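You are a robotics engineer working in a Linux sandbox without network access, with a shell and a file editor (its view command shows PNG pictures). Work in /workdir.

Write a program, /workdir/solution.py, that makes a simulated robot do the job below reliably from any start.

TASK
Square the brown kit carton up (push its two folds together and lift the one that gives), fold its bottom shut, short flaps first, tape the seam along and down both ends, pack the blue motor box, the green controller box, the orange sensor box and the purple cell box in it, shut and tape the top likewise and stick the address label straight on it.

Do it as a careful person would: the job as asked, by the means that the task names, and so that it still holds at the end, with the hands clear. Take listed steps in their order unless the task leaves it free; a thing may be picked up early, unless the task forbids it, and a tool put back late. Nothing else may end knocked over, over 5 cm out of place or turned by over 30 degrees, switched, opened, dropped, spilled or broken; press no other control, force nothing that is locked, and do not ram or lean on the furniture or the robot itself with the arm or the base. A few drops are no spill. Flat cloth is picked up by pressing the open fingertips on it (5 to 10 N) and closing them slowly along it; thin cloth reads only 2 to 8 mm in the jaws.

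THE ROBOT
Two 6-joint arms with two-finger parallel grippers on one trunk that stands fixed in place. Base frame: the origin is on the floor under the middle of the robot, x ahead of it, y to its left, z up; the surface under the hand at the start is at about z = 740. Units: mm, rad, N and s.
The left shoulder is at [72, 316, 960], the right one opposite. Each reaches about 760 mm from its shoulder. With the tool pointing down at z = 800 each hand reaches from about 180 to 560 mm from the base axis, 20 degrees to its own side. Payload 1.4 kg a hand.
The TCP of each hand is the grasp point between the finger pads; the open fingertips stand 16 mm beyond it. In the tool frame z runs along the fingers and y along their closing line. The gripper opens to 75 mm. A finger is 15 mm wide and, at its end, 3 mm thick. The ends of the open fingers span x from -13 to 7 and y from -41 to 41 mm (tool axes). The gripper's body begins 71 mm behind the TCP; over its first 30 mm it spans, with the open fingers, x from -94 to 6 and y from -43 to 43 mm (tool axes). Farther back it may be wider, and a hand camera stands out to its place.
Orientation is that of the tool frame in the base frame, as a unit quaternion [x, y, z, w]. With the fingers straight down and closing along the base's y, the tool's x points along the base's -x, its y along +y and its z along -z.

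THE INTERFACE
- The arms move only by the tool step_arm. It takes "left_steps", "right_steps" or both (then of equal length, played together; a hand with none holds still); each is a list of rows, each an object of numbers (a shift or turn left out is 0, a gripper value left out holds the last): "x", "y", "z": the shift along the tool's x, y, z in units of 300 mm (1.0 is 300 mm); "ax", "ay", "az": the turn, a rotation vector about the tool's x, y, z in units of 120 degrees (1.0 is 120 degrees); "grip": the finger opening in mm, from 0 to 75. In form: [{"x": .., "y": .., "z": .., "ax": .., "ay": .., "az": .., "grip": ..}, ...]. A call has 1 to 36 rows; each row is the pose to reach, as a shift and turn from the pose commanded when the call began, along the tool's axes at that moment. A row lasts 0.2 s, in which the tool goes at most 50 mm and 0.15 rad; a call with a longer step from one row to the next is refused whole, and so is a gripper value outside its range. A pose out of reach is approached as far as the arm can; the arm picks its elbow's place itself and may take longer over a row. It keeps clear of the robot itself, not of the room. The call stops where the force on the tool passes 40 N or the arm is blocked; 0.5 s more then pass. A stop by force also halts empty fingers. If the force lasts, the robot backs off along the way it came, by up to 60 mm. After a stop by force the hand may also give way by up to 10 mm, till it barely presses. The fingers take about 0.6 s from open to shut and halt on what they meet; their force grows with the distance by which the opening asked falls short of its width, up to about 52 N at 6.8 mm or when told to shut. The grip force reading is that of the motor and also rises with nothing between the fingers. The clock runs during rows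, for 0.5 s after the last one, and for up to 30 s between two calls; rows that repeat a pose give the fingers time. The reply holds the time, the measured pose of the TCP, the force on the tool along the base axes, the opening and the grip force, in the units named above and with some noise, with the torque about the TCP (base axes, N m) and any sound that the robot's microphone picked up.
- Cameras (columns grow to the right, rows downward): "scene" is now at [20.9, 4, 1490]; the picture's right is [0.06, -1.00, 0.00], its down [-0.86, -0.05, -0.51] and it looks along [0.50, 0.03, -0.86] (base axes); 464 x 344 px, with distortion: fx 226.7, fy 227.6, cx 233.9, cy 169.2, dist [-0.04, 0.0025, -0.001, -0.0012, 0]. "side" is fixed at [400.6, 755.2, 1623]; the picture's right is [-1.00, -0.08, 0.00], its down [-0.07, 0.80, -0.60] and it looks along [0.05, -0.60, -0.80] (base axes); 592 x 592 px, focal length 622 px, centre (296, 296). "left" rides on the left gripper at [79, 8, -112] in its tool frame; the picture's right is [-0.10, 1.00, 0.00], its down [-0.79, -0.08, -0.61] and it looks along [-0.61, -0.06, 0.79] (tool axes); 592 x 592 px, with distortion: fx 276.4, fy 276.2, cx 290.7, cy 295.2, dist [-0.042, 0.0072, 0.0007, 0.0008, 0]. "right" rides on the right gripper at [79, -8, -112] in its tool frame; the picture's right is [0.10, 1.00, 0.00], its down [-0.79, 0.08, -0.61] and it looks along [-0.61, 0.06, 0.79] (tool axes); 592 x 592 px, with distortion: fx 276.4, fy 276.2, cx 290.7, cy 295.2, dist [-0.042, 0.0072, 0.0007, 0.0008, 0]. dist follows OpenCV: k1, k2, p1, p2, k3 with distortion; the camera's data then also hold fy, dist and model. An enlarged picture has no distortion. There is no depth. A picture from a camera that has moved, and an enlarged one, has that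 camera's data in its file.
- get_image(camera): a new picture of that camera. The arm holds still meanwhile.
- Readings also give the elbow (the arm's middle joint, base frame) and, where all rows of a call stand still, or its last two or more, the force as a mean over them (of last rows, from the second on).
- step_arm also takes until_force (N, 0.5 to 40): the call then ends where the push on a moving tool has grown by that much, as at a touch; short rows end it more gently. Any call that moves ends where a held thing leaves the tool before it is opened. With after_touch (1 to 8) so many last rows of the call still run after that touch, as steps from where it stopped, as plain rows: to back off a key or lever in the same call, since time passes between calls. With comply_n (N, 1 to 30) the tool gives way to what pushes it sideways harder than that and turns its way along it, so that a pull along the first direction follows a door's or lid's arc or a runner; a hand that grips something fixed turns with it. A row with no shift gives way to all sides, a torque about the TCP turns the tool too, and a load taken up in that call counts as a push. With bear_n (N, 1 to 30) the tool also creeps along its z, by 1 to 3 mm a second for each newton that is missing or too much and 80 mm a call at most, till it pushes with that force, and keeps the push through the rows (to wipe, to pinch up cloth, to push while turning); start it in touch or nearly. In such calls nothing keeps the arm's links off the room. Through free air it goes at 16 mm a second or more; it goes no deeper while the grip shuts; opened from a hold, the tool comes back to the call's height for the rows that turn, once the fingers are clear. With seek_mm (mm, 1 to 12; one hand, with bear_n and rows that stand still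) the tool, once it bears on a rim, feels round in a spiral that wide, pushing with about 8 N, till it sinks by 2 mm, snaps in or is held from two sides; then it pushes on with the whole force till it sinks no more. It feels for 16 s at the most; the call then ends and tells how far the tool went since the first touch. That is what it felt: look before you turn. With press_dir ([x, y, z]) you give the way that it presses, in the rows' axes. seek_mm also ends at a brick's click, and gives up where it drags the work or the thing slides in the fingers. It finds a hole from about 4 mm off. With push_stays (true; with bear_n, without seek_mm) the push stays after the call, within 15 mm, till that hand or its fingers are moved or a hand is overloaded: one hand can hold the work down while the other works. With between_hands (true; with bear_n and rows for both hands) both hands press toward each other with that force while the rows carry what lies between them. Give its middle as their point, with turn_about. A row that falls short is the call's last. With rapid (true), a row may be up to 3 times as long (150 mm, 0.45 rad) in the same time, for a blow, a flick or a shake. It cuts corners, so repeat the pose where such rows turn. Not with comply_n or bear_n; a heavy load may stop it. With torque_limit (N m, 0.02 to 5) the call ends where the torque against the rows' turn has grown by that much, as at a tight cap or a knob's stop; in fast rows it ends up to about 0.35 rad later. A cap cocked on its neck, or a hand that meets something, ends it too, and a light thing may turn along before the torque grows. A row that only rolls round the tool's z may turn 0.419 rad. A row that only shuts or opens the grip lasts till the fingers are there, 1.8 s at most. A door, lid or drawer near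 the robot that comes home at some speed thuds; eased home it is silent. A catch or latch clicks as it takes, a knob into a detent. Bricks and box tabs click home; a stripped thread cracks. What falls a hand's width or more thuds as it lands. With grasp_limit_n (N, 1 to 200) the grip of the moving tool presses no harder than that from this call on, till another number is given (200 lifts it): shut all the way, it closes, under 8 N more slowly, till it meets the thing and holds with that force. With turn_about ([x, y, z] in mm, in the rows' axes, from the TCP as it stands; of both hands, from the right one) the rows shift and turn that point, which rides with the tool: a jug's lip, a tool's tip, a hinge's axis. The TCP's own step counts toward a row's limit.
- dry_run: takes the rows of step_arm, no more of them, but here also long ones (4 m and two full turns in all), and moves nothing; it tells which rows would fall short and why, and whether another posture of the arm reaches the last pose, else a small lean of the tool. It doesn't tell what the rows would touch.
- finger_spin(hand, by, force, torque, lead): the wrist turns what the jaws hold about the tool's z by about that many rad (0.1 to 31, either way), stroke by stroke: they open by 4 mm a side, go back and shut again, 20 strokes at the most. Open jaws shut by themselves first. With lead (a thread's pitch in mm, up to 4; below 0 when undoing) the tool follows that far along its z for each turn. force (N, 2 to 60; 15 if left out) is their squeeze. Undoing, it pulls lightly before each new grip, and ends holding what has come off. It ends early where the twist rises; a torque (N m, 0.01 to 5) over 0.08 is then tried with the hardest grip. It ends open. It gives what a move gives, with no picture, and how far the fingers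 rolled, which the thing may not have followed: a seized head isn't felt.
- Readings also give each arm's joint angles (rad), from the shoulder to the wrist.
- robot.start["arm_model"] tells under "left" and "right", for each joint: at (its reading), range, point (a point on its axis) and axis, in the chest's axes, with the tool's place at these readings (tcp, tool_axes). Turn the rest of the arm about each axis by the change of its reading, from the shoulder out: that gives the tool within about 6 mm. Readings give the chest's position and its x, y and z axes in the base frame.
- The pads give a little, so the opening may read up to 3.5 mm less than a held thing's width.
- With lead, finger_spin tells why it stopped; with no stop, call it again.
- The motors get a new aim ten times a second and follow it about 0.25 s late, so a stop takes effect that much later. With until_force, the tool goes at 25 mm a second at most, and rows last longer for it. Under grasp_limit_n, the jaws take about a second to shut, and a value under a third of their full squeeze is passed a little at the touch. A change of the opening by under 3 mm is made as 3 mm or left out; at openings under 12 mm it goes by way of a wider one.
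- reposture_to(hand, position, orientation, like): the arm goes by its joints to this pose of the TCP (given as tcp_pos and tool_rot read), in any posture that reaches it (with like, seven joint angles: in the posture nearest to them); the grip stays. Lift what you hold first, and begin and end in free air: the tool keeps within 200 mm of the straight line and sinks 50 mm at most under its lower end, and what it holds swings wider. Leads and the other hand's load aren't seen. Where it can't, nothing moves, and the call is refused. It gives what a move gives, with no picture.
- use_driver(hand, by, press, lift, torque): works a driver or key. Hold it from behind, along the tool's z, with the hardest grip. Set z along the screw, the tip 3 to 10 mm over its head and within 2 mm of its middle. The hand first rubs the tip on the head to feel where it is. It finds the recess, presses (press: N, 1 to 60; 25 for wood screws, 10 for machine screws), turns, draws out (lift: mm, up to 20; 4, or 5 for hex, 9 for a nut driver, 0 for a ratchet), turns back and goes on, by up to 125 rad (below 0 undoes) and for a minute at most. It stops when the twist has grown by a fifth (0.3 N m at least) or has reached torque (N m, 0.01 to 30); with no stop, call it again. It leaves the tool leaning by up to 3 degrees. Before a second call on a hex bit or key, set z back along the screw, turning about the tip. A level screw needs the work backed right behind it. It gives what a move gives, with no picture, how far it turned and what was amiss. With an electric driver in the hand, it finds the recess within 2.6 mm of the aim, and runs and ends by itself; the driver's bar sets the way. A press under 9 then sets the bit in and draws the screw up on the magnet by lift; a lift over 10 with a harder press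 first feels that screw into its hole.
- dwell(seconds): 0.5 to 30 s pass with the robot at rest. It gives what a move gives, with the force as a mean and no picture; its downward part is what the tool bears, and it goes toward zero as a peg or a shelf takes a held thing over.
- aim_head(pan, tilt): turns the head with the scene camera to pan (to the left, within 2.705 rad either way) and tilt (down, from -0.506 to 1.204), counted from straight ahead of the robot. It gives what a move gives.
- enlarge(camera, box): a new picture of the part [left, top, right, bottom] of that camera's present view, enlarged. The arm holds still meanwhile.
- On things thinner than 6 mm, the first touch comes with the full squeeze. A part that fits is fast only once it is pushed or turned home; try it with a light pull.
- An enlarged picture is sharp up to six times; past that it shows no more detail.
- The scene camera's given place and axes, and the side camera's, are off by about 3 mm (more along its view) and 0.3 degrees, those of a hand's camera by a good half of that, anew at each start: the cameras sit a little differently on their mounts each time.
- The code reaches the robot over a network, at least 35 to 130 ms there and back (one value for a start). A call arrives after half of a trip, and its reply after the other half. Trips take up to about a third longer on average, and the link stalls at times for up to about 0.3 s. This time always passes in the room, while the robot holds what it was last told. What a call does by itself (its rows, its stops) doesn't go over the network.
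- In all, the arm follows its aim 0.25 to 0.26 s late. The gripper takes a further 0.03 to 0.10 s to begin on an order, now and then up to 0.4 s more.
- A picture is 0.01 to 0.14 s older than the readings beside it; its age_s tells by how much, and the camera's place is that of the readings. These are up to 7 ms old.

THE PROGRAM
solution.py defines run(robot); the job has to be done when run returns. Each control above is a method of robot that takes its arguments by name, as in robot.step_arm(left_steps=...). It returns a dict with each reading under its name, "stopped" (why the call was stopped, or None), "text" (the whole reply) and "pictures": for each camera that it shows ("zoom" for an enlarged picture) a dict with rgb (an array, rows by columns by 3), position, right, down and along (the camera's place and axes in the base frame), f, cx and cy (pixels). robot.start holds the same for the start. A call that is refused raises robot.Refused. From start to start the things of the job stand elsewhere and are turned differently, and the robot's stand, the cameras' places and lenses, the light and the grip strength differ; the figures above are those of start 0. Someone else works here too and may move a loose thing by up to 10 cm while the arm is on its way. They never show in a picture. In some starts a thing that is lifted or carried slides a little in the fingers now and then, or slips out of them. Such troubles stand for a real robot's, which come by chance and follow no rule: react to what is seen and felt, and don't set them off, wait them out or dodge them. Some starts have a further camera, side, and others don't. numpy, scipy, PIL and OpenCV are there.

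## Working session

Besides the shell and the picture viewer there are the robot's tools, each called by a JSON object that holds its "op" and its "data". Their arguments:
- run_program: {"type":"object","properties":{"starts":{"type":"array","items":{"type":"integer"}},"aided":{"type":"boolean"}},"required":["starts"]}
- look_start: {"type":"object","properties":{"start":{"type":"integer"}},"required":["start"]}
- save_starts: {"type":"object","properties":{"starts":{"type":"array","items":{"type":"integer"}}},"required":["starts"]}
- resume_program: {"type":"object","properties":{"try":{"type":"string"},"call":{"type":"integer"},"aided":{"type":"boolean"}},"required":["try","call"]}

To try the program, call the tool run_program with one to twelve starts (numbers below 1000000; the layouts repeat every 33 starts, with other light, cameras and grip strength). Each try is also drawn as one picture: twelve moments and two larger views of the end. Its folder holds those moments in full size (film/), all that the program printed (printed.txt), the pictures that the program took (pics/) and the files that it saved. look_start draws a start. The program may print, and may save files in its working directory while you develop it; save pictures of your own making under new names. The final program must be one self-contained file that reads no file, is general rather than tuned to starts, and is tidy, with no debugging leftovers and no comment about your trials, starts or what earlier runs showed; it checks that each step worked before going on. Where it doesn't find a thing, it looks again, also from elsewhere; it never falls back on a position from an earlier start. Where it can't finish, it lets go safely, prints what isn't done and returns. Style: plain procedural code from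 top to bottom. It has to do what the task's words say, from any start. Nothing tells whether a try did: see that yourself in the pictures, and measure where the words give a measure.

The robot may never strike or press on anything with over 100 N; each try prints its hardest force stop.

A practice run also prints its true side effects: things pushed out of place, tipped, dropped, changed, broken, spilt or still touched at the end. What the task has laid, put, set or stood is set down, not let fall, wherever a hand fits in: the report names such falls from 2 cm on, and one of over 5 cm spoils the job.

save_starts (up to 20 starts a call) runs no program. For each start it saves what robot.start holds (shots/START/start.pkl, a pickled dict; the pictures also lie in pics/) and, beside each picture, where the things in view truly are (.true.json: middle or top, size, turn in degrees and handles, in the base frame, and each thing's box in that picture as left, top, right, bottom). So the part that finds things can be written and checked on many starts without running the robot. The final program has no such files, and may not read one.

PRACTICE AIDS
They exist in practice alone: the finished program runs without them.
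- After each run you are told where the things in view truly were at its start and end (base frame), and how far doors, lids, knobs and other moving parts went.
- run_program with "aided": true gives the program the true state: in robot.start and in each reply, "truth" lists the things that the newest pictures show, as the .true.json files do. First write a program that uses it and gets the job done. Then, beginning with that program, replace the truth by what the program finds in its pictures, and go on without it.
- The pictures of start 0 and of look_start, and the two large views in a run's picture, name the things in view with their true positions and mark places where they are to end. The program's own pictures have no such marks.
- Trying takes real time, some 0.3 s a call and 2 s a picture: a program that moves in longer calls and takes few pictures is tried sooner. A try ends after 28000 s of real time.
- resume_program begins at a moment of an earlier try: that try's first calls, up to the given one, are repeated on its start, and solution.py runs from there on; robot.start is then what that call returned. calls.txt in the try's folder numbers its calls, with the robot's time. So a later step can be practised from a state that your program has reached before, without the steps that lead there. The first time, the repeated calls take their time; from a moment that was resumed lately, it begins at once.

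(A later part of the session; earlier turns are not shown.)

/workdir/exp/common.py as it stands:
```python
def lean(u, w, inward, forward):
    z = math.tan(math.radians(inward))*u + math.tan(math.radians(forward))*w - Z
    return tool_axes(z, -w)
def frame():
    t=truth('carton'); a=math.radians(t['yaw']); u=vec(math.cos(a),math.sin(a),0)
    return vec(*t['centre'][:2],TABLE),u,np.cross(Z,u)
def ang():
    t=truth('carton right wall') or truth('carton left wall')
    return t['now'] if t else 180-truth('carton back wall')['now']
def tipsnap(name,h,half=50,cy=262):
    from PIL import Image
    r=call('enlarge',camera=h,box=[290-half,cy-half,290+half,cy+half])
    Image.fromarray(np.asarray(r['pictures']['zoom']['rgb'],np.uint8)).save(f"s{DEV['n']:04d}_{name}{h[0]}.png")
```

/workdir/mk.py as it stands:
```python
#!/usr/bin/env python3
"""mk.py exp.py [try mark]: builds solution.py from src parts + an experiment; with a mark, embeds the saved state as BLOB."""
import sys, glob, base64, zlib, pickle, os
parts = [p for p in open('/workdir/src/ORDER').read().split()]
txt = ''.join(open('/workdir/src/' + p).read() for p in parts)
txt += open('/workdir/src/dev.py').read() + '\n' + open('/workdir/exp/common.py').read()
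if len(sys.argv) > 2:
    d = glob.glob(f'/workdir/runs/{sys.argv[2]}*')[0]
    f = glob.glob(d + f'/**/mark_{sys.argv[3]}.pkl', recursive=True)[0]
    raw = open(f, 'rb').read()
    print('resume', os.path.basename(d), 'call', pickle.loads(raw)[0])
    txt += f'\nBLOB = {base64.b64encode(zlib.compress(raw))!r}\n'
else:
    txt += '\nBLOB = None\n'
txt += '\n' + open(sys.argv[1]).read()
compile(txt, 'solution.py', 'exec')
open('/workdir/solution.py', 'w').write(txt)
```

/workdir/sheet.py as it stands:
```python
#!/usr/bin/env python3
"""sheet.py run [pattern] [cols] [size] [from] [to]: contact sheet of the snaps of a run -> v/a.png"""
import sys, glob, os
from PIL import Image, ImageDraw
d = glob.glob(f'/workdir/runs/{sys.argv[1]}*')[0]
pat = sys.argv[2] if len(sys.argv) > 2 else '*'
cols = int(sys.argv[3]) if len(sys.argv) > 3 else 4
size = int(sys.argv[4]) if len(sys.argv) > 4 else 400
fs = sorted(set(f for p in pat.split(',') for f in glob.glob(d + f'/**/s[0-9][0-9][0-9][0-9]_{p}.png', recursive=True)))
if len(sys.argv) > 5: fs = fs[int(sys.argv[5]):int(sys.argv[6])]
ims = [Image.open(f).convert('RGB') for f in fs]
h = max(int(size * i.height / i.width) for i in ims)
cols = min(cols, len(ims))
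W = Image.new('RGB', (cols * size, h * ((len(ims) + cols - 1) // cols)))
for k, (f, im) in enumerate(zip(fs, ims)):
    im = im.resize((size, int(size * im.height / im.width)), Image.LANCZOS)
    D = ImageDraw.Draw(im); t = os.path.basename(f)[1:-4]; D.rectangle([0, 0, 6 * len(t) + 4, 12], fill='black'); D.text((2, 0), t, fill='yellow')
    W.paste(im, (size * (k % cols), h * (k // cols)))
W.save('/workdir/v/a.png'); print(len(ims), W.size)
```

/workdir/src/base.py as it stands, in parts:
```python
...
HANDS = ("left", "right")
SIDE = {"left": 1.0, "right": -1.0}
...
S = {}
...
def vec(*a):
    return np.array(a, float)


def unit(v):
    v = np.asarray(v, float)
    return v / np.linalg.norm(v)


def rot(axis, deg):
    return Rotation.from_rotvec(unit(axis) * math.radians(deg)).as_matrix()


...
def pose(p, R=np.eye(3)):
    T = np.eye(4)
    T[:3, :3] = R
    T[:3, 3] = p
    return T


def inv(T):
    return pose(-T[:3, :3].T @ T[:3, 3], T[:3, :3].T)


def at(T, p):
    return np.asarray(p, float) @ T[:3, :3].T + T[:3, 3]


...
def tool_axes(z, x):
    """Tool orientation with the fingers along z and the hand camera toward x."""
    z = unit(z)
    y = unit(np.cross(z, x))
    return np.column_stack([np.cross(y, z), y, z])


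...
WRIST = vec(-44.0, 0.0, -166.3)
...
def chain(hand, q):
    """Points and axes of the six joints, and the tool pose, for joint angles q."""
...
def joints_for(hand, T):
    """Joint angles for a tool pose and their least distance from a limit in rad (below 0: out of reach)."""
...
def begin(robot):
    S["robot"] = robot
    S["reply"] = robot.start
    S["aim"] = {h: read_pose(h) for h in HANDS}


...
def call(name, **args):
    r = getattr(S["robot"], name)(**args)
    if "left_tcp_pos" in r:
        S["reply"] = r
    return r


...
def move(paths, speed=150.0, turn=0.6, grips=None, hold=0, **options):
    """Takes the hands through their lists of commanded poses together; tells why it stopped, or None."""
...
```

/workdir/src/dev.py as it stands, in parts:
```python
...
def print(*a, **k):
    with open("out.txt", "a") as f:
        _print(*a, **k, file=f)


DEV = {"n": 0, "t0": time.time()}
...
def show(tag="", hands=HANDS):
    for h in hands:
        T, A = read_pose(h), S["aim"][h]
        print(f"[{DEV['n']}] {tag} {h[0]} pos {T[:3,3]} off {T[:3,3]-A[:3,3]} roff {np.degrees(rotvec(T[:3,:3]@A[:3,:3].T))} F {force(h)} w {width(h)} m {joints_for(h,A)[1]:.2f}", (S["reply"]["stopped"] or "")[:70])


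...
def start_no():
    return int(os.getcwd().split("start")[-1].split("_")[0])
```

{"op": "resume_program", "data": {"try": "009_start45", "call": 2, "aided": true}}

```text
start 45: the program ran to its end; ended at 20 s after 16 calls; force stops 0; side effects: kit carton left bottom is still touched; picture: runs/013_start45/film.png
truly, at the start (base frame, mm): brown kit carton middle [479.0, 34.0, 742.0], turned -90.0 degrees; blue motor box middle [431.0, 501.0, 762.0], turned -42.0 degrees; brown kit carton inside top [435.0, 34.0, 818.0], turned -90.0 degrees; green controller box middle [499.0, 429.0, 759.0], turned -49.0 degrees; orange sensor box middle [354.0, 425.0, 760.0], turned -51.0 degrees; purple cell box middle [424.0, 353.0, 759.0], turned -40.0 degrees; address label middle [529.0, -450.0, 815.0], turned -90.0 degrees; red tape gun middle [476.0, -295.0, 769.0], turned 0.0 degrees; label feeder middle [555.0, -450.0, 777.0], turned -90.0 degrees; brown kit carton right bottom flap middle [394.0, -151.0, 744.0], turned to -0.0 degrees (shut 90.0, open 0.0); order board middle [425.0, 425.0, 744.0], turned -45.0 degrees; brown kit carton back bottom flap middle [390.0, -116.0, 751.0], turned to 0.0 degrees (shut 90.0, open 0.0); brown kit carton right wall middle [479.0, -151.0, 744.0], turned to 2.0 degrees (shut 90.0, open 0.0); brown kit carton back wall middle [479.0, -116.0, 751.0], turned to 178.0 degrees (shut 90.0, open 0.0); brown kit carton back top flap middle [568.0, -116.0, 751.0], turned to 0.0 degrees (shut 90.0, open 0.0)
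truly, at the end (base frame, mm): brown kit carton middle [495.0, 122.0, 742.0], turned -89.0 degrees; blue motor box middle [431.0, 501.0, 762.0], turned -42.0 degrees; brown kit carton inside top [451.0, 121.0, 818.0], turned -89.0 degrees; green controller box middle [499.0, 429.0, 759.0], turned -49.0 degrees; orange sensor box middle [354.0, 425.0, 760.0], turned -51.0 degrees; purple cell box middle [424.0, 353.0, 759.0], turned -40.0 degrees; address label middle [529.0, -450.0, 815.0], turned -90.0 degrees; brown kit carton front bottom flap middle [407.0, 120.0, 742.0], turned to -0.0 degrees (shut 90.0, open 0.0); brown kit carton left bottom flap middle [410.0, 155.0, 748.0], turned to 0.6 degrees (shut 90.0, open 0.0); brown kit carton right bottom flap middle [415.0, -65.0, 744.0], turned to 0.0 degrees (shut 90.0, open 0.0); brown kit carton right wall middle [500.0, -63.0, 744.0], turned to 2.0 degrees (shut 90.0, open 0.0); brown kit carton back bottom flap middle [410.0, -30.0, 751.0], turned to 0.0 degrees (shut 90.0, open 0.0); brown kit carton back wall middle [499.0, -28.0, 751.0], turned to 178.0 degrees (shut 90.0, open 0.0); brown kit carton left wall middle [495.0, 157.0, 748.0], turned to 2.0 degrees (shut 90.0, open 0.0); brown kit carton right top flap middle [585.0, -61.0, 744.0], turned to 0.2 degrees (shut 90.0, open 0.0); brown kit carton back top flap middle [588.0, -26.0, 751.0], turned to 0.2 degrees (shut 90.0, open 0.0)
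truly, parts that move: brown kit carton right bottom flap turns from 90 (shut) to 0 (open) degrees: -0 at the start, -0 to -0 on the way, 0 at the end; brown kit carton back bottom flap turns from 90 (shut) to 0 (open) degrees: 0 at the start, 0 to 0 on the way, 0 at the end; brown kit carton right wall turns from 90 (shut) to 0 (open) degrees: 2 at the start, 2 to 2 on the way, 2 at the end; brown kit carton back wall turns from 90 (shut) to 0 (open) degrees: 178 at the start, 178 to 178 on the way, 178 at the end; brown kit carton back top flap turns from 90 (shut) to 0 (open) degrees: 0 at the start, 0 to 0.2 on the way, 0.2 at the end; brown kit carton left wall turns from 90 (shut) to 0 (open) degrees: 2 at the start, 2 to 2 on the way, 2 at the end; brown kit carton left bottom flap turns from 90 (shut) to 0 (open) degrees: 0 at the start, 0 to 0.7 on the way, 0.6 at the end; brown kit carton front bottom flap turns from 90 (shut) to 0 (open) degrees: -0 at the start, -0.1 to -0 on the way, -0 at the end
```

```bash
cd /workdir; cat runs/013_start45/out.txt; ./sheet.py 013 's0*' 4 400
```

```text
[494. 122. 740.] [ 0. -1.  0.]
[5] set l pos [365.9 111.5 774.1] off [ 1.5 -1.2  8.6] roff [ 0.  -0.7  0.4] F [-2.8  2.   7.1] w 0.0 m 0.86 
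[5] set r pos [ 460.9 -151.8  760. ] off [0.1 0.8 3.1] roff [-0.3 -0.1  0.2] F [-4.1 -0.7  1.3] w 0.0 m 0.60 
[7] press l pos [363.7 109.4 770.7] off [ 34.3 -18.5  41.6] roff [-1.7 -9.4  0. ] F [-4.9 -0.1 22.4] w 0.0 m 0.83 
== mark held call 8 t 12.7
[9] th2 r pos [ 458.5 -146.2  760.5] off [ 13.9 -23.   -3.6] roff [-3.6 -2.7 -1.1] F [-1.3 -6.3  1.6] w 0.0 m 0.61 
[10]  carton ([495.0, 121.0, 742.0], -89.0, 0) bw=178.0 lw=2.0 rw=2.0
[11] th6 r pos [ 458.  -146.3  761.3] off [ 11.3 -26.7 -20.1] roff [-4.8 -2.1 -1.1] F [ 2.8 -5.9 -4. ] w 0.0 m 0.60 
[12]  carton ([495.0, 121.0, 742.0], -89.0, 0) bw=178.0 lw=2.0 rw=2.0
[13] th12 r pos [ 448.  -126.2  782.8] off [  1.3  -9.1 -14.3] roff [-2.4 -0.2  0. ] F [ 4.5 -0.5 -3.6] w 0.0 m 0.59 
[14]  carton ([495.0, 122.0, 742.0], -89.0, 0) bw=178.0 lw=2.0 rw=2.0
[15] th20 r pos [ 447.3 -114.7  811. ] off [ 0.6 -3.4 -6.5] roff [-1.   0.4 -0.2] F [-1.5 -0.4 -1.6] w 0.0 m 0.57 
[16]  carton ([495.0, 122.0, 742.0], -89.0, 0) bw=178.0 lw=2.0 rw=2.0
[17] th30 r pos [ 446.7 -102.8  835.7] off [ 0.  -2.6 -5.9] roff [-0.9  0.3 -0.4] F [-4.1 -0.8 -0.2] w 0.0 m 0.54 
[18]  carton ([495.0, 122.0, 742.0], -89.0, 0) bw=178.0 lw=2.0 rw=2.0
== mark end call 18 t 20.1Traceback (most recent call last):
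  File "/workdir/./sheet.py", line 12, in <module>
    h = max(int(size * i.height / i.width) for i in ims)
ValueError: max() iterable argument is empty
```

View /workdir/v/a.png

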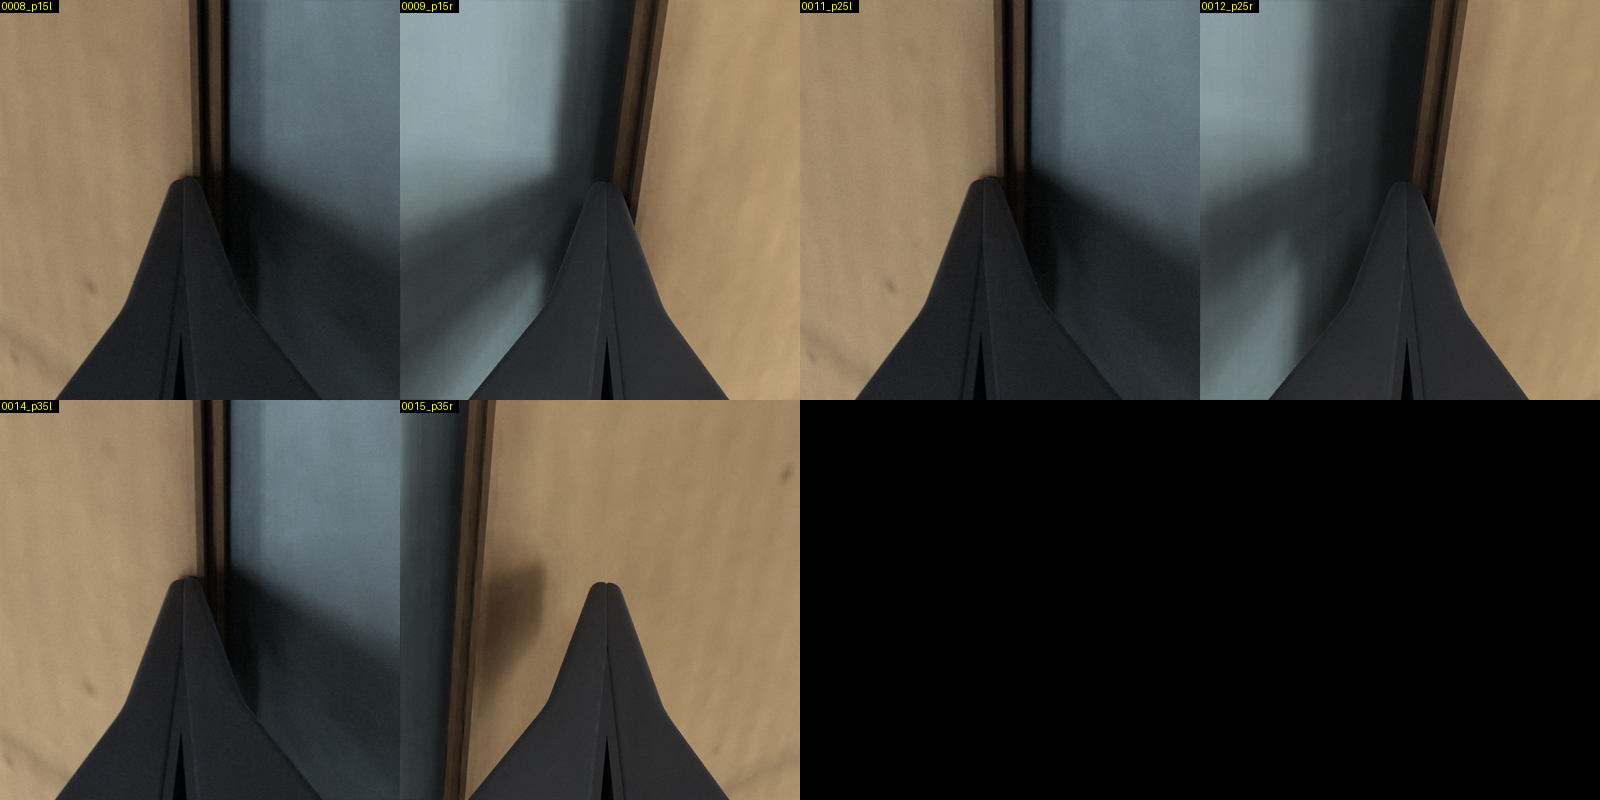

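```bash
cd /workdir; cat sheet.py; ./sheet.py 013 '*' 4 400
```

```text
#!/usr/bin/env python3
"""sheet.py run [pattern] [cols] [size] [from] [to]: contact sheet of the snaps of a run -> v/a.png"""
import sys, glob, os
from PIL import Image, ImageDraw
d = glob.glob(f'/workdir/runs/{sys.argv[1]}*')[0]
pat = sys.argv[2] if len(sys.argv) > 2 else '*'
cols = int(sys.argv[3]) if len(sys.argv) > 3 else 4
size = int(sys.argv[4]) if len(sys.argv) > 4 else 400
fs = sorted(set(f for p in pat.split(',') for f in glob.glob(d + f'/**/s[0-9][0-9][0-9][0-9]_{p}.png', recursive=True)))
if len(sys.argv) > 5: fs = fs[int(sys.argv[5]):int(sys.argv[6])]
ims = [Image.open(f).convert('RGB') for f in fs]
h = max(int(size * i.height / i.width) for i in ims)
cols = min(cols, len(ims))
W = Image.new('RGB', (cols * size, h * ((len(ims) + cols - 1) // cols)))
for k, (f, im) in enumerate(zip(fs, ims)):
    im = im.resize((size, int(size * im.height / im.width)), Image.LANCZOS)
    D = ImageDraw.Draw(im); t = os.path.basename(f)[1:-4]; D.rectangle([0, 0, 6 * len(t) + 4, 12], fill='black'); D.text((2, 0), t, fill='yellow')
    W.paste(im, (size * (k % cols), h * (k // cols)))
W.save('/workdir/v/a.png'); print(len(ims), W.size)
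8 (1600, 800)
```

View /workdir/v/a.png

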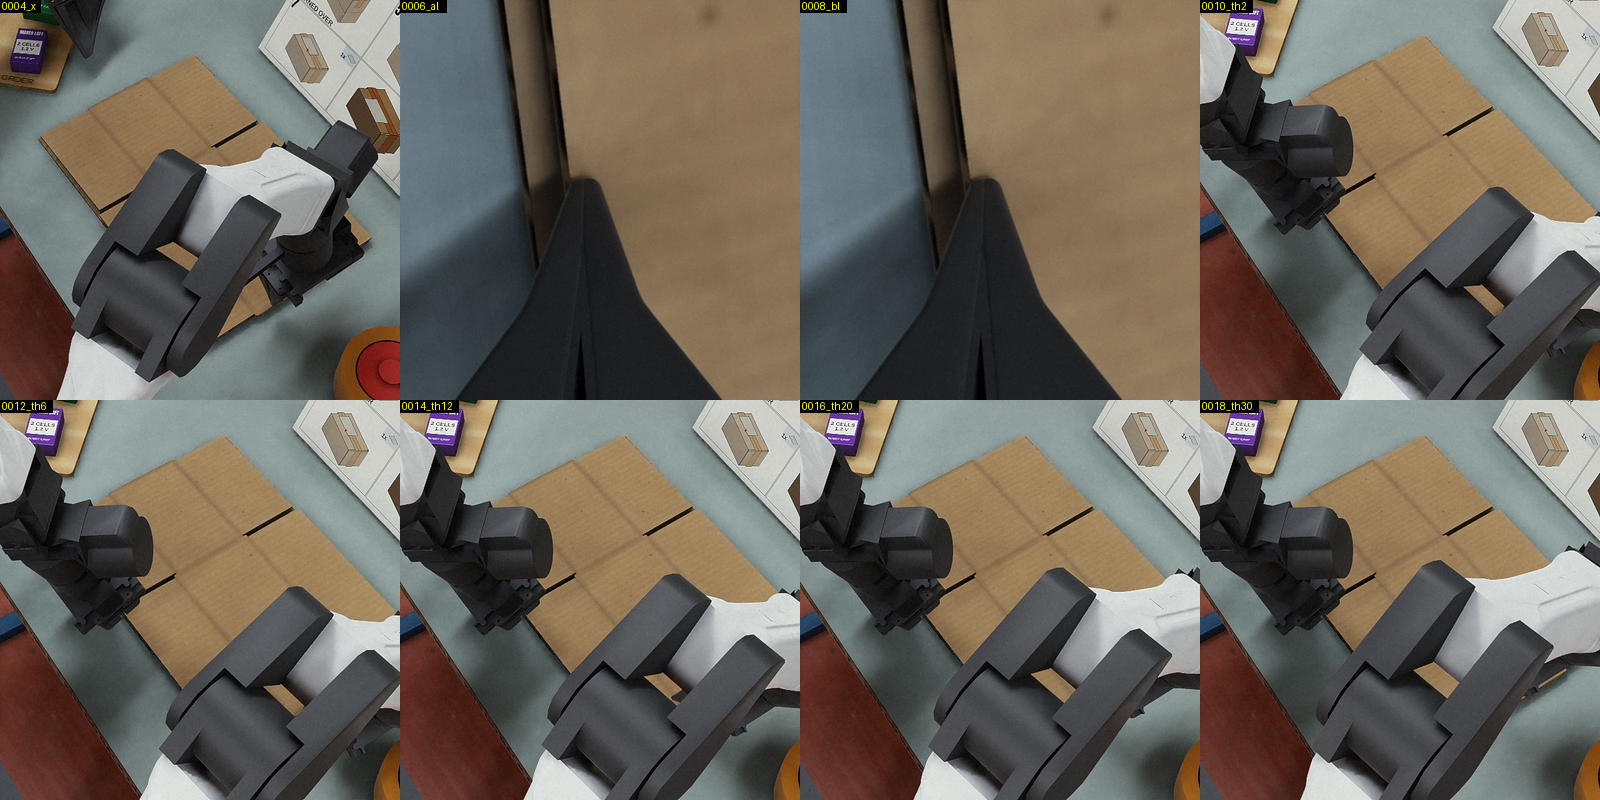

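```bash
cd /workdir; cat >> src/base.py <<'E'


def joint_path(hand, A, B):
    """Poses from A to B along which the joints turn evenly."""
    a, b = joints_for(hand, A)[0], joints_for(hand, B)[0]
    n = max(1, math.ceil(np.abs(b - a).max() / 0.1))
    return [chain(hand, a + (b - a) * (i + 1) / n)[2] for i in range(n)]
E
cat > exp/c1.py <<'E'
def keep(tag,cam,r):
    p=r['pictures'][cam] if cam in r['pictures'] else r['pictures']['zoom']
    pickle.dump({'pic':p,'reply':{k:v for k,v in r.items() if k!='pictures'},'aim':dict(S['aim']),'cam':cam},open(f'd{DEV["n"]:03d}_{tag}.pkl','wb'))
def run(robot):
    begin(robot); DEV['truth']=robot.start['truth']
    pickle.dump(robot.start,open('start.pkl','wb'))
    rng=np.random.default_rng(start_no())
    o,u,w=frame(); c=o+75*u
    park={h:pose([250,430*SIDE[h],980],tool_axes(-Z,-X)) for h in HANDS}
    move({h:joint_path(h,S['aim'][h],park[h]) for h in HANDS},speed=240,turn=0.75,grips={h:0 for h in HANDS})
    keep('scene','scene',call('get_image',camera='scene'))
    for h in HANDS:
        Ts=[]
        while len(Ts)<11:
            d=unit(vec(*rng.uniform(-1.1,1.1,2),1)); p=c+vec(*rng.uniform(-50,50,2),0)+d*rng.uniform(230,340)
            Rc=tool_axes(-d,rng.normal(size=3)); R=Rc@rot(Y,37.6)
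            T=pose(p-R@vec(79,0,-112),R); q,m=joints_for(h,T)
            if m>0.12 and T[2,3]>880 and at(T,WRIST)[2]>930 and T[0,3]>230 and at(T,WRIST)[0]>200 and T[0,3]<560 and p[0]>200 and SIDE[h]*T[1,3]>-120: Ts.append((q,T))
        q=joints_for(h,S['aim'][h])[0]
        while Ts:
            k=int(np.argmin([np.abs(a-q).max() for a,_ in Ts])); q,T=Ts.pop(k)
            st=move({h:joint_path(h,S['aim'][h],T)},speed=240,turn=0.75,hold=1); show('',[h])
            keep(h,h,call('get_image',camera=h))
        move({h:joint_path(h,S['aim'][h],park[h])},speed=240,turn=0.75)
E
./mk.py exp/c1.py; python3 - <<'E'
import pickle
s=pickle.load(open('/workdir/shots/0/start.pkl','rb'))
print({k:(v if k!='rgb' else v.shape) for k,v in s['pictures']['left'].items()})
E
```

```text
{'position': array([ 104.9,  534.9, 1108. ]), 'right': array([0.0954, 0.9953, 0.0138]), 'down': array([ 0.7893, -0.0841,  0.6083]), 'along': array([ 0.6065, -0.0472, -0.7936]), 'f': 276.4, 'cx': 290.7, 'cy': 295.2, 'fy': 276.2, 'dist': array([-0.042 ,  0.0072,  0.0007,  0.0008,  0.    ]), 'model': 'radial', 'age_s': 0.025, 'rgb': (592, 592, 3)}
```

{"op": "run_program", "data": {"starts": [45,34,70], "aided": true}}

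```text
start 45: the program ran to its end; ended at 82 s after 51 calls; force stops 0; side effects: none; picture: runs/014_start45/film.png
truly, at the start (base frame, mm): brown kit carton middle [479.0, 34.0, 742.0], turned -90.0 degrees; blue motor box middle [431.0, 501.0, 762.0], turned -42.0 degrees; brown kit carton inside top [435.0, 34.0, 818.0], turned -90.0 degrees; green controller box middle [499.0, 429.0, 759.0], turned -49.0 degrees; orange sensor box middle [354.0, 425.0, 760.0], turned -51.0 degrees; purple cell box middle [424.0, 353.0, 759.0], turned -40.0 degrees; address label middle [529.0, -450.0, 815.0], turned -90.0 degrees; red tape gun middle [476.0, -295.0, 769.0], turned 0.0 degrees; label feeder middle [555.0, -450.0, 777.0], turned -90.0 degrees; brown kit carton right bottom flap middle [394.0, -151.0, 744.0], turned to -0.0 degrees (shut 90.0, open 0.0); order board middle [425.0, 425.0, 744.0], turned -45.0 degrees; brown kit carton back bottom flap middle [390.0, -116.0, 751.0], turned to 0.0 degrees (shut 90.0, open 0.0); brown kit carton right wall middle [479.0, -151.0, 744.0], turned to 2.0 degrees (shut 90.0, open 0.0); brown kit carton back wall middle [479.0, -116.0, 751.0], turned to 178.0 degrees (shut 90.0, open 0.0); brown kit carton back top flap middle [568.0, -116.0, 751.0], turned to 0.0 degrees (shut 90.0, open 0.0)
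truly, at the end (base frame, mm): blue motor box middle [431.0, 501.0, 762.0], turned -42.0 degrees; brown kit carton inside top [435.0, 34.0, 818.0], turned -90.0 degrees; green controller box middle [499.0, 429.0, 759.0], turned -49.0 degrees; orange sensor box middle [354.0, 425.0, 760.0], turned -51.0 degrees; purple cell box middle [424.0, 353.0, 759.0], turned -40.0 degrees; address label middle [529.0, -450.0, 815.0], turned -90.0 degrees; order board middle [425.0, 425.0, 744.0], turned -45.0 degrees; red tape gun middle [476.0, -295.0, 769.0], turned 0.0 degrees; label feeder middle [555.0, -450.0, 777.0], turned -90.0 degrees; brown kit carton right bottom flap middle [394.0, -151.0, 744.0], turned to -0.0 degrees (shut 90.0, open 0.0); brown kit carton back bottom flap middle [390.0, -116.0, 751.0], turned to 0.0 degrees (shut 90.0, open 0.0); brown kit carton right wall middle [479.0, -151.0, 744.0], turned to 2.0 degrees (shut 90.0, open 0.0); brown kit carton left bottom flap middle [394.0, 69.0, 748.0], turned to 0.0 degrees (shut 90.0, open 0.0)
truly, parts that move: brown kit carton right bottom flap turns from 90 (shut) to 0 (open) degrees: -0 at the start, -0 to -0 on the way, -0 at the end; brown kit carton back bottom flap turns from 90 (shut) to 0 (open) degrees: 0 at the start, 0 to 0 on the way, 0 at the end; brown kit carton right wall turns from 90 (shut) to 0 (open) degrees: 2 at the start, 2 to 2 on the way, 2 at the end; brown kit carton back wall turns from 90 (shut) to 0 (open) degrees: 178 at the start, 178 to 178 on the way, 178 at the end; brown kit carton back top flap turns from 90 (shut) to 0 (open) degrees: 0 at the start, 0 to 0 on the way, 0 at the end; brown kit carton left bottom flap turns from 90 (shut) to 0 (open) degrees: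 0 at the start, 0 to 0 on the way, 0 at the end; brown kit carton left wall turns from 90 (shut) to 0 (open) degrees: 2 at the start, 2 to 2 on the way, 2 at the end; brown kit carton left top flap turns from 90 (shut) to 0 (open) degrees: 0 at the start, 0 to 0 on the way, 0 at the end

start 34: the program ran to its end; ended at 77 s after 52 calls; force stops 0; side effects: none; picture: runs/014_start34/film.png
truly, at the start (base frame, mm): brown kit carton middle [475.0, 76.0, 742.0], turned -90.0 degrees; blue motor box middle [459.0, 272.0, 762.0], turned 161.0 degrees; brown kit carton inside top [430.0, 76.0, 818.0], turned -90.0 degrees; green controller box middle [367.0, 312.0, 759.0], turned 154.0 degrees; orange sensor box middle [499.0, 372.0, 760.0], turned 152.0 degrees; purple cell box middle [407.0, 411.0, 759.0], turned 163.0 degrees; address label middle [529.0, -417.0, 815.0], turned -76.0 degrees; brown kit carton back bottom flap middle [385.0, -74.0, 751.0], turned to 0.0 degrees (shut 90.0, open 0.0); brown kit carton front bottom flap middle [386.0, 76.0, 742.0], turned to 0.0 degrees (shut 90.0, open 0.0); brown kit carton left bottom flap middle [390.0, 111.0, 748.0], turned to 0.0 degrees (shut 90.0, open 0.0); brown kit carton back wall middle [474.0, -74.0, 751.0], turned to 178.0 degrees (shut 90.0, open 0.0); order board middle [434.0, 344.0, 744.0], turned 158.0 degrees; brown kit carton left wall middle [475.0, 111.0, 748.0], turned to 2.0 degrees (shut 90.0, open 0.0); brown kit carton back top flap middle [563.0, -74.0, 751.0], turned to 0.0 degrees (shut 90.0, open 0.0); red tape gun middle [480.0, -248.0, 769.0], turned -2.0 degrees; brown kit carton front top flap middle [563.0, 76.0, 742.0], turned to 0.0 degrees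 (shut 90.0, open 0.0)
truly, at the end (base frame, mm): brown kit carton middle [475.0, 76.0, 742.0], turned -90.0 degrees; blue motor box middle [459.0, 272.0, 762.0], turned 161.0 degrees; brown kit carton inside top [430.0, 76.0, 818.0], turned -90.0 degrees; green controller box middle [367.0, 312.0, 759.0], turned 154.0 degrees; orange sensor box middle [499.0, 372.0, 760.0], turned 152.0 degrees; purple cell box middle [407.0, 411.0, 759.0], turned 163.0 degrees; address label middle [529.0, -417.0, 815.0], turned -76.0 degrees; order board middle [434.0, 344.0, 744.0], turned 158.0 degrees; label feeder middle [554.0, -411.0, 777.0], turned -76.0 degrees; red tape gun middle [480.0, -248.0, 769.0], turned -2.0 degrees; brown kit carton right bottom flap middle [389.0, -109.0, 744.0], turned to -0.0 degrees (shut 90.0, open 0.0); brown kit carton left bottom flap middle [390.0, 111.0, 748.0], turned to 0.0 degrees (shut 90.0, open 0.0); brown kit carton back bottom flap middle [385.0, -74.0, 751.0], turned to 0.0 degrees (shut 90.0, open 0.0); brown kit carton front bottom flap middle [386.0, 76.0, 742.0], turned to 0.0 degrees (shut 90.0, open 0.0); brown kit carton right wall middle [474.0, -109.0, 744.0], turned to 2.0 degrees (shut 90.0, open 0.0)
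truly, parts that move: brown kit carton back bottom flap turns from 90 (shut) to 0 (open) degrees: 0 at the start, 0 to 0 on the way, 0 at the end; brown kit carton front bottom flap turns from 90 (shut) to 0 (open) degrees: 0 at the start, 0 to 0 on the way, 0 at the end; brown kit carton left bottom flap turns from 90 (shut) to 0 (open) degrees: 0 at the start, 0 to 0 on the way, 0 at the end; brown kit carton back wall turns from 90 (shut) to 0 (open) degrees: 178 at the start, 178 to 178 on the way, 178 at the end; brown kit carton left wall turns from 90 (shut) to 0 (open) degrees: 2 at the start, 2 to 2 on the way, 2 at the end; brown kit carton back top flap turns from 90 (shut) to 0 (open) degrees: 0 at the start, 0 to 0 on the way, 0 at the end; brown kit carton front top flap turns from 90 (shut) to 0 (open) degrees: 0 at the start, 0 to 0 on the way, 0 at the end; brown kit carton left top flap turns from 90 (shut) to 0 (open) degrees: 0 at the start, 0 to 0 on the way, 0 at the end

start 70: the program ran to its end; ended at 80 s after 52 calls; force stops 0; side effects: none; picture: runs/014_start70/film.png
truly, at the start (base frame, mm): brown kit carton middle [506.0, 72.0, 742.0], turned -85.0 degrees; blue motor box middle [574.0, 316.0, 762.0], turned -153.0 degrees; brown kit carton inside top [462.0, 68.0, 818.0], turned -85.0 degrees; green controller box middle [482.0, 278.0, 759.0], turned -160.0 degrees; orange sensor box middle [530.0, 415.0, 760.0], turned -162.0 degrees; purple cell box middle [438.0, 376.0, 759.0], turned -151.0 degrees; address label middle [581.0, -391.0, 815.0], turned -87.0 degrees; brown kit carton back bottom flap middle [432.0, -86.0, 751.0], turned to 0.0 degrees (shut 90.0, open 0.0); brown kit carton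 right bottom flap middle [439.0, -120.0, 744.0], turned to -0.0 degrees (shut 90.0, open 0.0); brown kit carton front bottom flap middle [418.0, 63.0, 742.0], turned to 0.0 degrees (shut 90.0, open 0.0); brown kit carton left bottom flap middle [418.0, 99.0, 748.0], turned to 0.0 degrees (shut 90.0, open 0.0); brown kit carton back wall middle [521.0, -77.0, 751.0], turned to 178.0 degrees (shut 90.0, open 0.0); brown kit carton left wall middle [503.0, 107.0, 748.0], turned to 2.0 degrees (shut 90.0, open 0.0); brown kit carton back top flap middle [609.0, -69.0, 751.0], turned to 0.0 degrees (shut 90.0, open 0.0); order board middle [505.0, 349.0, 744.0], turned -156.0 degrees; red tape gun middle [563.0, -240.0, 769.0], turned -2.0 degrees
truly, at the end (base frame, mm): brown kit carton middle [506.0, 72.0, 742.0], turned -85.0 degrees; blue motor box middle [574.0, 316.0, 762.0], turned -153.0 degrees; brown kit carton inside top [462.0, 68.0, 818.0], turned -85.0 degrees; green controller box middle [482.0, 278.0, 759.0], turned -160.0 degrees; orange sensor box middle [530.0, 415.0, 760.0], turned -162.0 degrees; purple cell box middle [438.0, 376.0, 759.0], turned -151.0 degrees; address label middle [581.0, -391.0, 815.0], turned -87.0 degrees; order board middle [505.0, 349.0, 744.0], turned -156.0 degrees; label feeder middle [607.0, -389.0, 777.0], turned -87.0 degrees; brown kit carton right bottom flap middle [439.0, -120.0, 744.0], turned to -0.0 degrees (shut 90.0, open 0.0); brown kit carton left bottom flap middle [418.0, 99.0, 748.0], turned to 0.0 degrees (shut 90.0, open 0.0); red tape gun middle [563.0, -240.0, 769.0], turned -2.0 degrees
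truly, parts that move: brown kit carton back bottom flap turns from 90 (shut) to 0 (open) degrees: 0 at the start, 0 to 0 on the way, 0 at the end; brown kit carton right bottom flap turns from 90 (shut) to 0 (open) degrees: -0 at the start, -0 to -0 on the way, -0 at the end; brown kit carton front bottom flap turns from 90 (shut) to 0 (open) degrees: 0 at the start, 0 to 0 on the way, 0 at the end; brown kit carton left bottom flap turns from 90 (shut) to 0 (open) degrees: 0 at the start, 0 to 0 on the way, 0 at the end; brown kit carton back wall turns from 90 (shut) to 0 (open) degrees: 178 at the start, 178 to 178 on the way, 178 at the end; brown kit carton left wall turns from 90 (shut) to 0 (open) degrees: 2 at the start, 2 to 2 on the way, 2 at the end; brown kit carton back top flap turns from 90 (shut) to 0 (open) degrees: 0 at the start, 0 to 0 on the way, 0 at the end; brown kit carton left top flap turns from 90 (shut) to 0 (open) degrees: 0 at the start, 0 to 0 on the way, 0 at the end
```

```bash
cd /workdir; cat > src/see.py <<'E'


# ---------------------------------------------------------------- cameras

def camera_pose(pic):
    R = np.column_stack([pic["right"], pic["down"], pic["along"]])
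    return pose(pic["position"], Rotation.from_matrix(R).as_matrix())


def project(pic, C, points):
    """Pixels of base-frame points in a picture taken from camera pose C."""
    p = (np.asarray(points, float) - C[:3, 3]) @ C[:3, :3]
    depth = np.maximum(p[..., 2], 1.0)
    a, b = np.clip(p[..., 0] / depth, -2, 2), np.clip(p[..., 1] / depth, -2, 2)
    k1, k2, p1, p2, k3 = pic.get("dist", np.zeros(5))
    r = a * a + b * b
    k = 1 + r * (k1 + r * (k2 + r * k3))
    a, b = a * k + 2 * p1 * a * b + p2 * (r + 2 * a * a), b * k + p1 * (r + 2 * b * b) + 2 * p2 * a * b
    return np.stack([pic["cx"] - 0.5 + pic["f"] * a, pic["cy"] - 0.5 + pic.get("fy", pic["f"]) * b], -1)


def rays(pic, C, pixels):
    K = np.array([[pic["f"], 0, pic["cx"] - 0.5], [0, pic.get("fy", pic["f"]), pic["cy"] - 0.5], [0, 0, 1]])
    p = cv2.undistortPoints(np.asarray(pixels, float).reshape(-1, 1, 2), K, np.asarray(pic.get("dist", np.zeros(5)), float))[:, 0]
    return np.column_stack([p, np.ones(len(p))]) @ C[:3, :3].T


def on_plane(pic, C, pixels, height):
    d = rays(pic, C, pixels)
    return C[:3, 3] + d * ((height - C[2, 3]) / np.minimum(d[:, 2], -1e-3))[:, None]
E
cat > lib.py <<'E'
import glob,pickle,os,sys,json
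from PIL import Image
for p in open('/workdir/src/ORDER').read().split(): exec(compile(open('/workdir/src/'+p).read(),p,'exec'))
np.set_printoptions(precision=1, suppress=True, linewidth=170)
def grid(ims,cols,size,out='/workdir/v/a.png'):
    ims=[cv2.resize(np.ascontiguousarray(i),(size,int(size*i.shape[0]/i.shape[1])),interpolation=cv2.INTER_AREA) for i in ims]
    h=max(i.shape[0] for i in ims); W=np.zeros((h*((len(ims)+cols-1)//cols),size*cols,3),np.uint8)
    for k,i in enumerate(ims): W[h*(k//cols):h*(k//cols)+i.shape[0],size*(k%cols):size*(k%cols+1)]=i
    Image.fromarray(W).save(out)
def tr(start,name):
    for t in start['truth']:
        if t['name'].replace('brown kit ','')==name: return t
E
echo "base.py see.py" > src/ORDER
cat > a1.py <<'E'
exec(open('/workdir/lib.py').read())
d='runs/014_start45'
st=pickle.load(open(d+'/start.pkl','rb'))
t=tr(st,'carton'); O=pose(vec(*t['centre'][:2],740),rot(Z,t['yaw']))
out=np.array([[-110,-127.5,3.5],[40,-127.5,3.5],[40,-127.5,12.2],[260,-127.5,12.2],[260,127.5,12.2],[40,127.5,12.2],[40,127.5,3.5],[-110,127.5,3.5]])
ims=[]
for f in sorted(glob.glob(d+'/d*_left.pkl'))[:4]+sorted(glob.glob(d+'/d*_right.pkl'))[:4]:
    D=pickle.load(open(f,'rb')); p=D['pic']; im=p['rgb'].copy()
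    px=project(p,camera_pose(p),at(O,out)); cv2.polylines(im,[np.int32(px)],True,(255,0,0),1); ims.append(im)
grid(ims,4,440)
E
python3 a1.py
```

```text
(no output)
```

View /workdir/v/a.png

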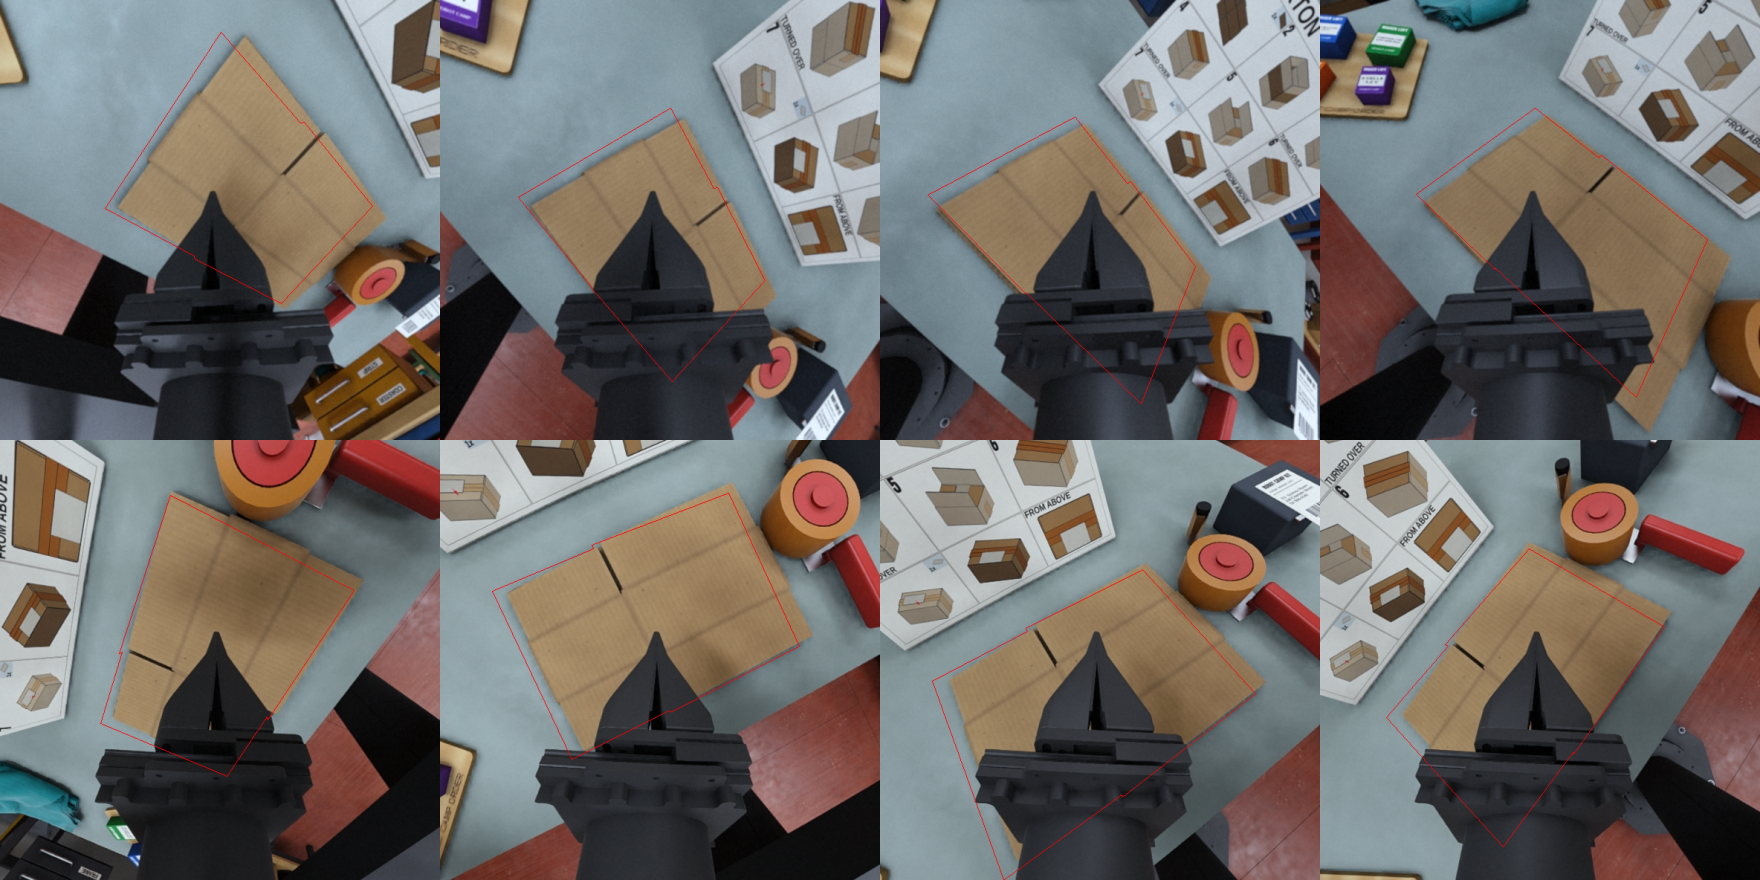

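```bash
cd /workdir; cat >> src/see.py <<'E'


# ---------------------------------------------------------------- fitting models to pictures

CORNERS = np.array([[a, b, c] for a in (-1, 1) for b in (-1, 1) for c in (-1, 1)], float)


def brownness(pic):
    if "brown" not in pic:
        rgb = cv2.GaussianBlur(np.asarray(pic["rgb"], np.float32), (0, 0), 0.7)
        pic["light"] = rgb.sum(2)
        pic["brown"] = (rgb[..., 1] - rgb[..., 2]) / (pic["light"] + 40)
    return pic["brown"]


def sample(image, pixels):
    p = np.asarray(pixels, np.float32)
    return cv2.remap(image, p[..., 0], p[..., 1], cv2.INTER_LINEAR, borderMode=cv2.BORDER_REPLICATE)


def outline(pic, C, blocks, spacing=6.0):
    """Points on the outline of some blocks (pose, half size): block, place in it, pixel, outward normal."""
    h, w = pic["rgb"].shape[:2]
    mask = np.zeros((2 * h, 2 * w), np.uint8)
    which, local, ahead, middle = [], [], [], []
    for k, (T, half) in enumerate(blocks):
        corners = CORNERS * half
        if ((at(T, corners) - C[:3, 3]) @ C[:3, 2]).min() < 30:
            continue
        px = project(pic, C, at(T, corners))
        hull = cv2.convexHull(px.astype(np.float32), returnPoints=False)[:, 0]
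        rim = []
        for a, b in zip(hull, np.roll(hull, -1)):
            n = int(min(200, np.linalg.norm(px[a] - px[b]) / spacing))
            rim.append(corners[a] + np.linspace(0, 1, 6)[:, None] * (corners[b] - corners[a]))
            if n:
                p = corners[a] + ((np.arange(n) + 0.5) / n)[:, None] * (corners[b] - corners[a])
                which += [k] * n
                local.append(p)
                ahead.append(at(T, p + unit(corners[b] - corners[a])))
                middle += [px.mean(0)] * n
        cv2.fillPoly(mask, [np.int32((project(pic, C, at(T, np.vstack(rim))) * 2 + 0.5) * 8)], 1, shift=3)
    if not which:
        return np.zeros(0, int), np.zeros((0, 3)), np.zeros((0, 2)), np.zeros((0, 2))
    which, local = np.array(which), np.vstack(local)
    px = project(pic, C, place(blocks, which, local))
    along = project(pic, C, np.vstack(ahead)) - px
    normal = along[:, ::-1] * (1, -1) / (np.linalg.norm(along, axis=1, keepdims=True) + 1e-9)
    normal *= np.sign(((px - np.array(middle)) * normal).sum(1, keepdims=True))
    keep = (px > 3).all(1) & (px < (w - 4, h - 4)).all(1)
    for d in (1.2, 4, 8):
        probe = np.clip(np.int32((px + d * normal) * 2 + 1), 0, (2 * w - 1, 2 * h - 1))
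        keep &= mask[probe[:, 1], probe[:, 0]] == 0
    return which[keep], local[keep], px[keep], normal[keep]


def place(blocks, which, local):
    T = np.array([b[0] for b in blocks])[which]
    return np.einsum("nij,nj->ni", T[:, :3, :3], local) + T[:, :3, 3]


def brown_edges(pic, px, normal, reach):
    """How far along each normal the brown card ends, and whether that edge was seen."""
    steps = np.arange(-reach - 5, reach + 5.01, 0.5)
    line = px[:, None] + steps[None, :, None] * normal[:, None]
    brown, light = sample(brownness(pic), line), sample(pic["light"], line)
    drop = brown[:, 7:-13] - brown[:, 13:-7]
    drop = np.where((light[:, 20:] > 0.5 * light[:, :-20]) & (brown[:, :-20] - brown[:, 20:] > 0.04), drop, 0)
    s = steps[10:-10]
    best = (drop * np.exp(-0.5 * (s / reach) ** 2)).argmax(1)
    near = np.abs(s[None] - s[best][:, None]) <= 1.5
    weight = np.where(near, np.maximum(drop - 0.6 * drop[np.arange(len(px)), best][:, None], 0), 0) + 1e-9 * near
    return (weight * s).sum(1) / weight.sum(1), drop[np.arange(len(px)), best] > 0.025


def fit(pics, build, x, sigma, reaches, edges=brown_edges):
    """Fits numbers x, each good to about sigma, so that the blocks that build(x) gives with the camera poses
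    lie on the edges in the pictures. Gives x, and for each picture how many outline points agree of how many."""
    start, x, sigma = np.array(x, float), np.array(x, float), np.array(sigma, float)
    for reach in reaches:
        cameras, blocks = build(x)
        found = []
        for pic, C in zip(pics, cameras):
            which, local, px, normal = outline(pic, C, blocks)
            shift, seen = edges(pic, px, normal, reach) if len(px) else (np.zeros(0), np.zeros(0, bool))
            found.append((which[seen], local[seen], (px + shift[:, None] * normal)[seen], normal[seen], len(px)))

        def misses(x):
            cameras, blocks = build(x)
            return np.concatenate([((project(pic, C, place(blocks, f[0], f[1])) - f[2]) * f[3]).sum(1)
                                   for pic, C, f in zip(pics, cameras, found)])

        r = misses(x)
        J = np.column_stack([(misses(x + d) - r) / 0.01 for d in np.diag(sigma) * 0.01])
        step = np.zeros(len(x))
        for scale in (reach / 2, reach / 3, reach / 4, reach / 5):
            weight = 0.3 / max(1.0, reach / 6) ** 2 / (1 + ((r + J @ step) / max(scale, 0.6)) ** 2)
            step = -np.linalg.solve(J.T @ (J * weight[:, None]) + np.eye(len(x)), J.T @ (weight * r) + (x - start) / sigma)
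        x = x + step * sigma
    parts = np.split(np.abs(misses(x)), np.cumsum([len(f[0]) for f in found])[:-1])
    return x, [(int((p < 1.5).sum()), f[4]) for p, f in zip(parts, found)]


# ---------------------------------------------------------------- the carton

CARD, LONG, SHORT, HIGH_WALL = 3.5, 220.0, 150.0, 101.0
WALLS = ("front", "right", "back", "left")


def panels(T, angle, flaps=None):
    """The carton's twelve panels. T lies under the middle of its front wall, x along it, z into the carton;
    angle is that between the walls; flaps holds the angle by which each (wall, end) is folded in."""
    hinge = T @ pose([-LONG / 2, 0, CARD])
    blocks = {}
    for wall, length, turn in zip(WALLS, (LONG, SHORT) * 2, (angle, 180 - angle) * 2):
        middle = hinge @ pose([length / 2, 0, -CARD / 2])
        blocks[wall] = middle, vec(length / 2, HIGH_WALL / 2, CARD / 2)
        inset, reach = (0.0, 77.0) if length == LONG else (CARD, 69.0)
        for end in (-1, 1):
            crease = middle @ pose([0, end * (HIGH_WALL / 2 - inset), 0], rot(X, end * (flaps or {}).get((wall, end), 0.0)))
            blocks[wall, end] = crease @ pose([0, end * (inset + reach / 2), 0]), vec(length / 2 - 3, reach / 2, CARD / 2)
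        hinge = hinge @ pose([length, 0, 0], rot(Y, -turn))
    return blocks
E
cat > a2.py <<'E'
exec(open('/workdir/lib.py').read())
import time
def nudge(C,x): return pose(C[:3,3]+x[:3],Rotation.from_rotvec(np.radians(x[3:6])).as_matrix()@C[:3,:3])
def draw(p,C,blocks):
    im=p['rgb'].copy(); _,_,px,n=outline(p,C,blocks,3)
    for a in px: im[int(round(a[1])),int(round(a[0]))]=(255,0,0)
    return im
ims=[];res={}
for d in sorted(glob.glob('runs/014_start*')):
    st=pickle.load(open(d+'/start.pkl','rb'))
    t=tr(st,'carton'); b=tr(st,'carton back wall'); 
    O=pose(vec(*t['centre'][:2],740),rot(Z,t['yaw'])); B=list(panels(O,2).values())
    for h in HANDS:
      for f in sorted(glob.glob(d+f'/d*_{h}.pkl')):
        D=pickle.load(open(f,'rb')); p=D['pic']; C=camera_pose(p); t0=time.time()
        x,ok=fit([p],lambda x:([nudge(C,x)],B),np.zeros(6),[10]*3+[3]*3,(30,30,20,12,6,4,3))
        q=np.delete(np.array(D['reply'][h+'_joint angles']),2)
        T=pose(D['reply'][h+'_tcp_pos'],Rotation.from_quat(D['reply'][h+'_tool_rot']).as_matrix())
        Tt=nudge(C,x)@inv(C)@T
        res[f]=(h,q,T,Tt,ok)
        if '45' in d or ok[0][0]<50: print(f[-12:],ok,'dtcp',Tt[:3,3]-T[:3,3],'drot',x[3:],'dq',np.degrees(joints_for(h,Tt)[0]-joints_for(h,T)[0]),'q',np.degrees(q).round())
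        ims.append(draw(p,nudge(C,x),B))
print(time.time()-t0)
pickle.dump(res,open('v/res.pkl','wb'))
grid([ims[0],ims[13],ims[30]],3,592)
E
python3 a2.py
```

```text
Traceback (most recent call last):
  File "/workdir/a2.py", line 17, in <module>
    q=np.delete(np.array(D['reply'][h+'_joint angles']),2)
                         ~~~~~~~~~~^^^^^^^^^^^^^^^^^^^
KeyError: 'left_joint angles'
```

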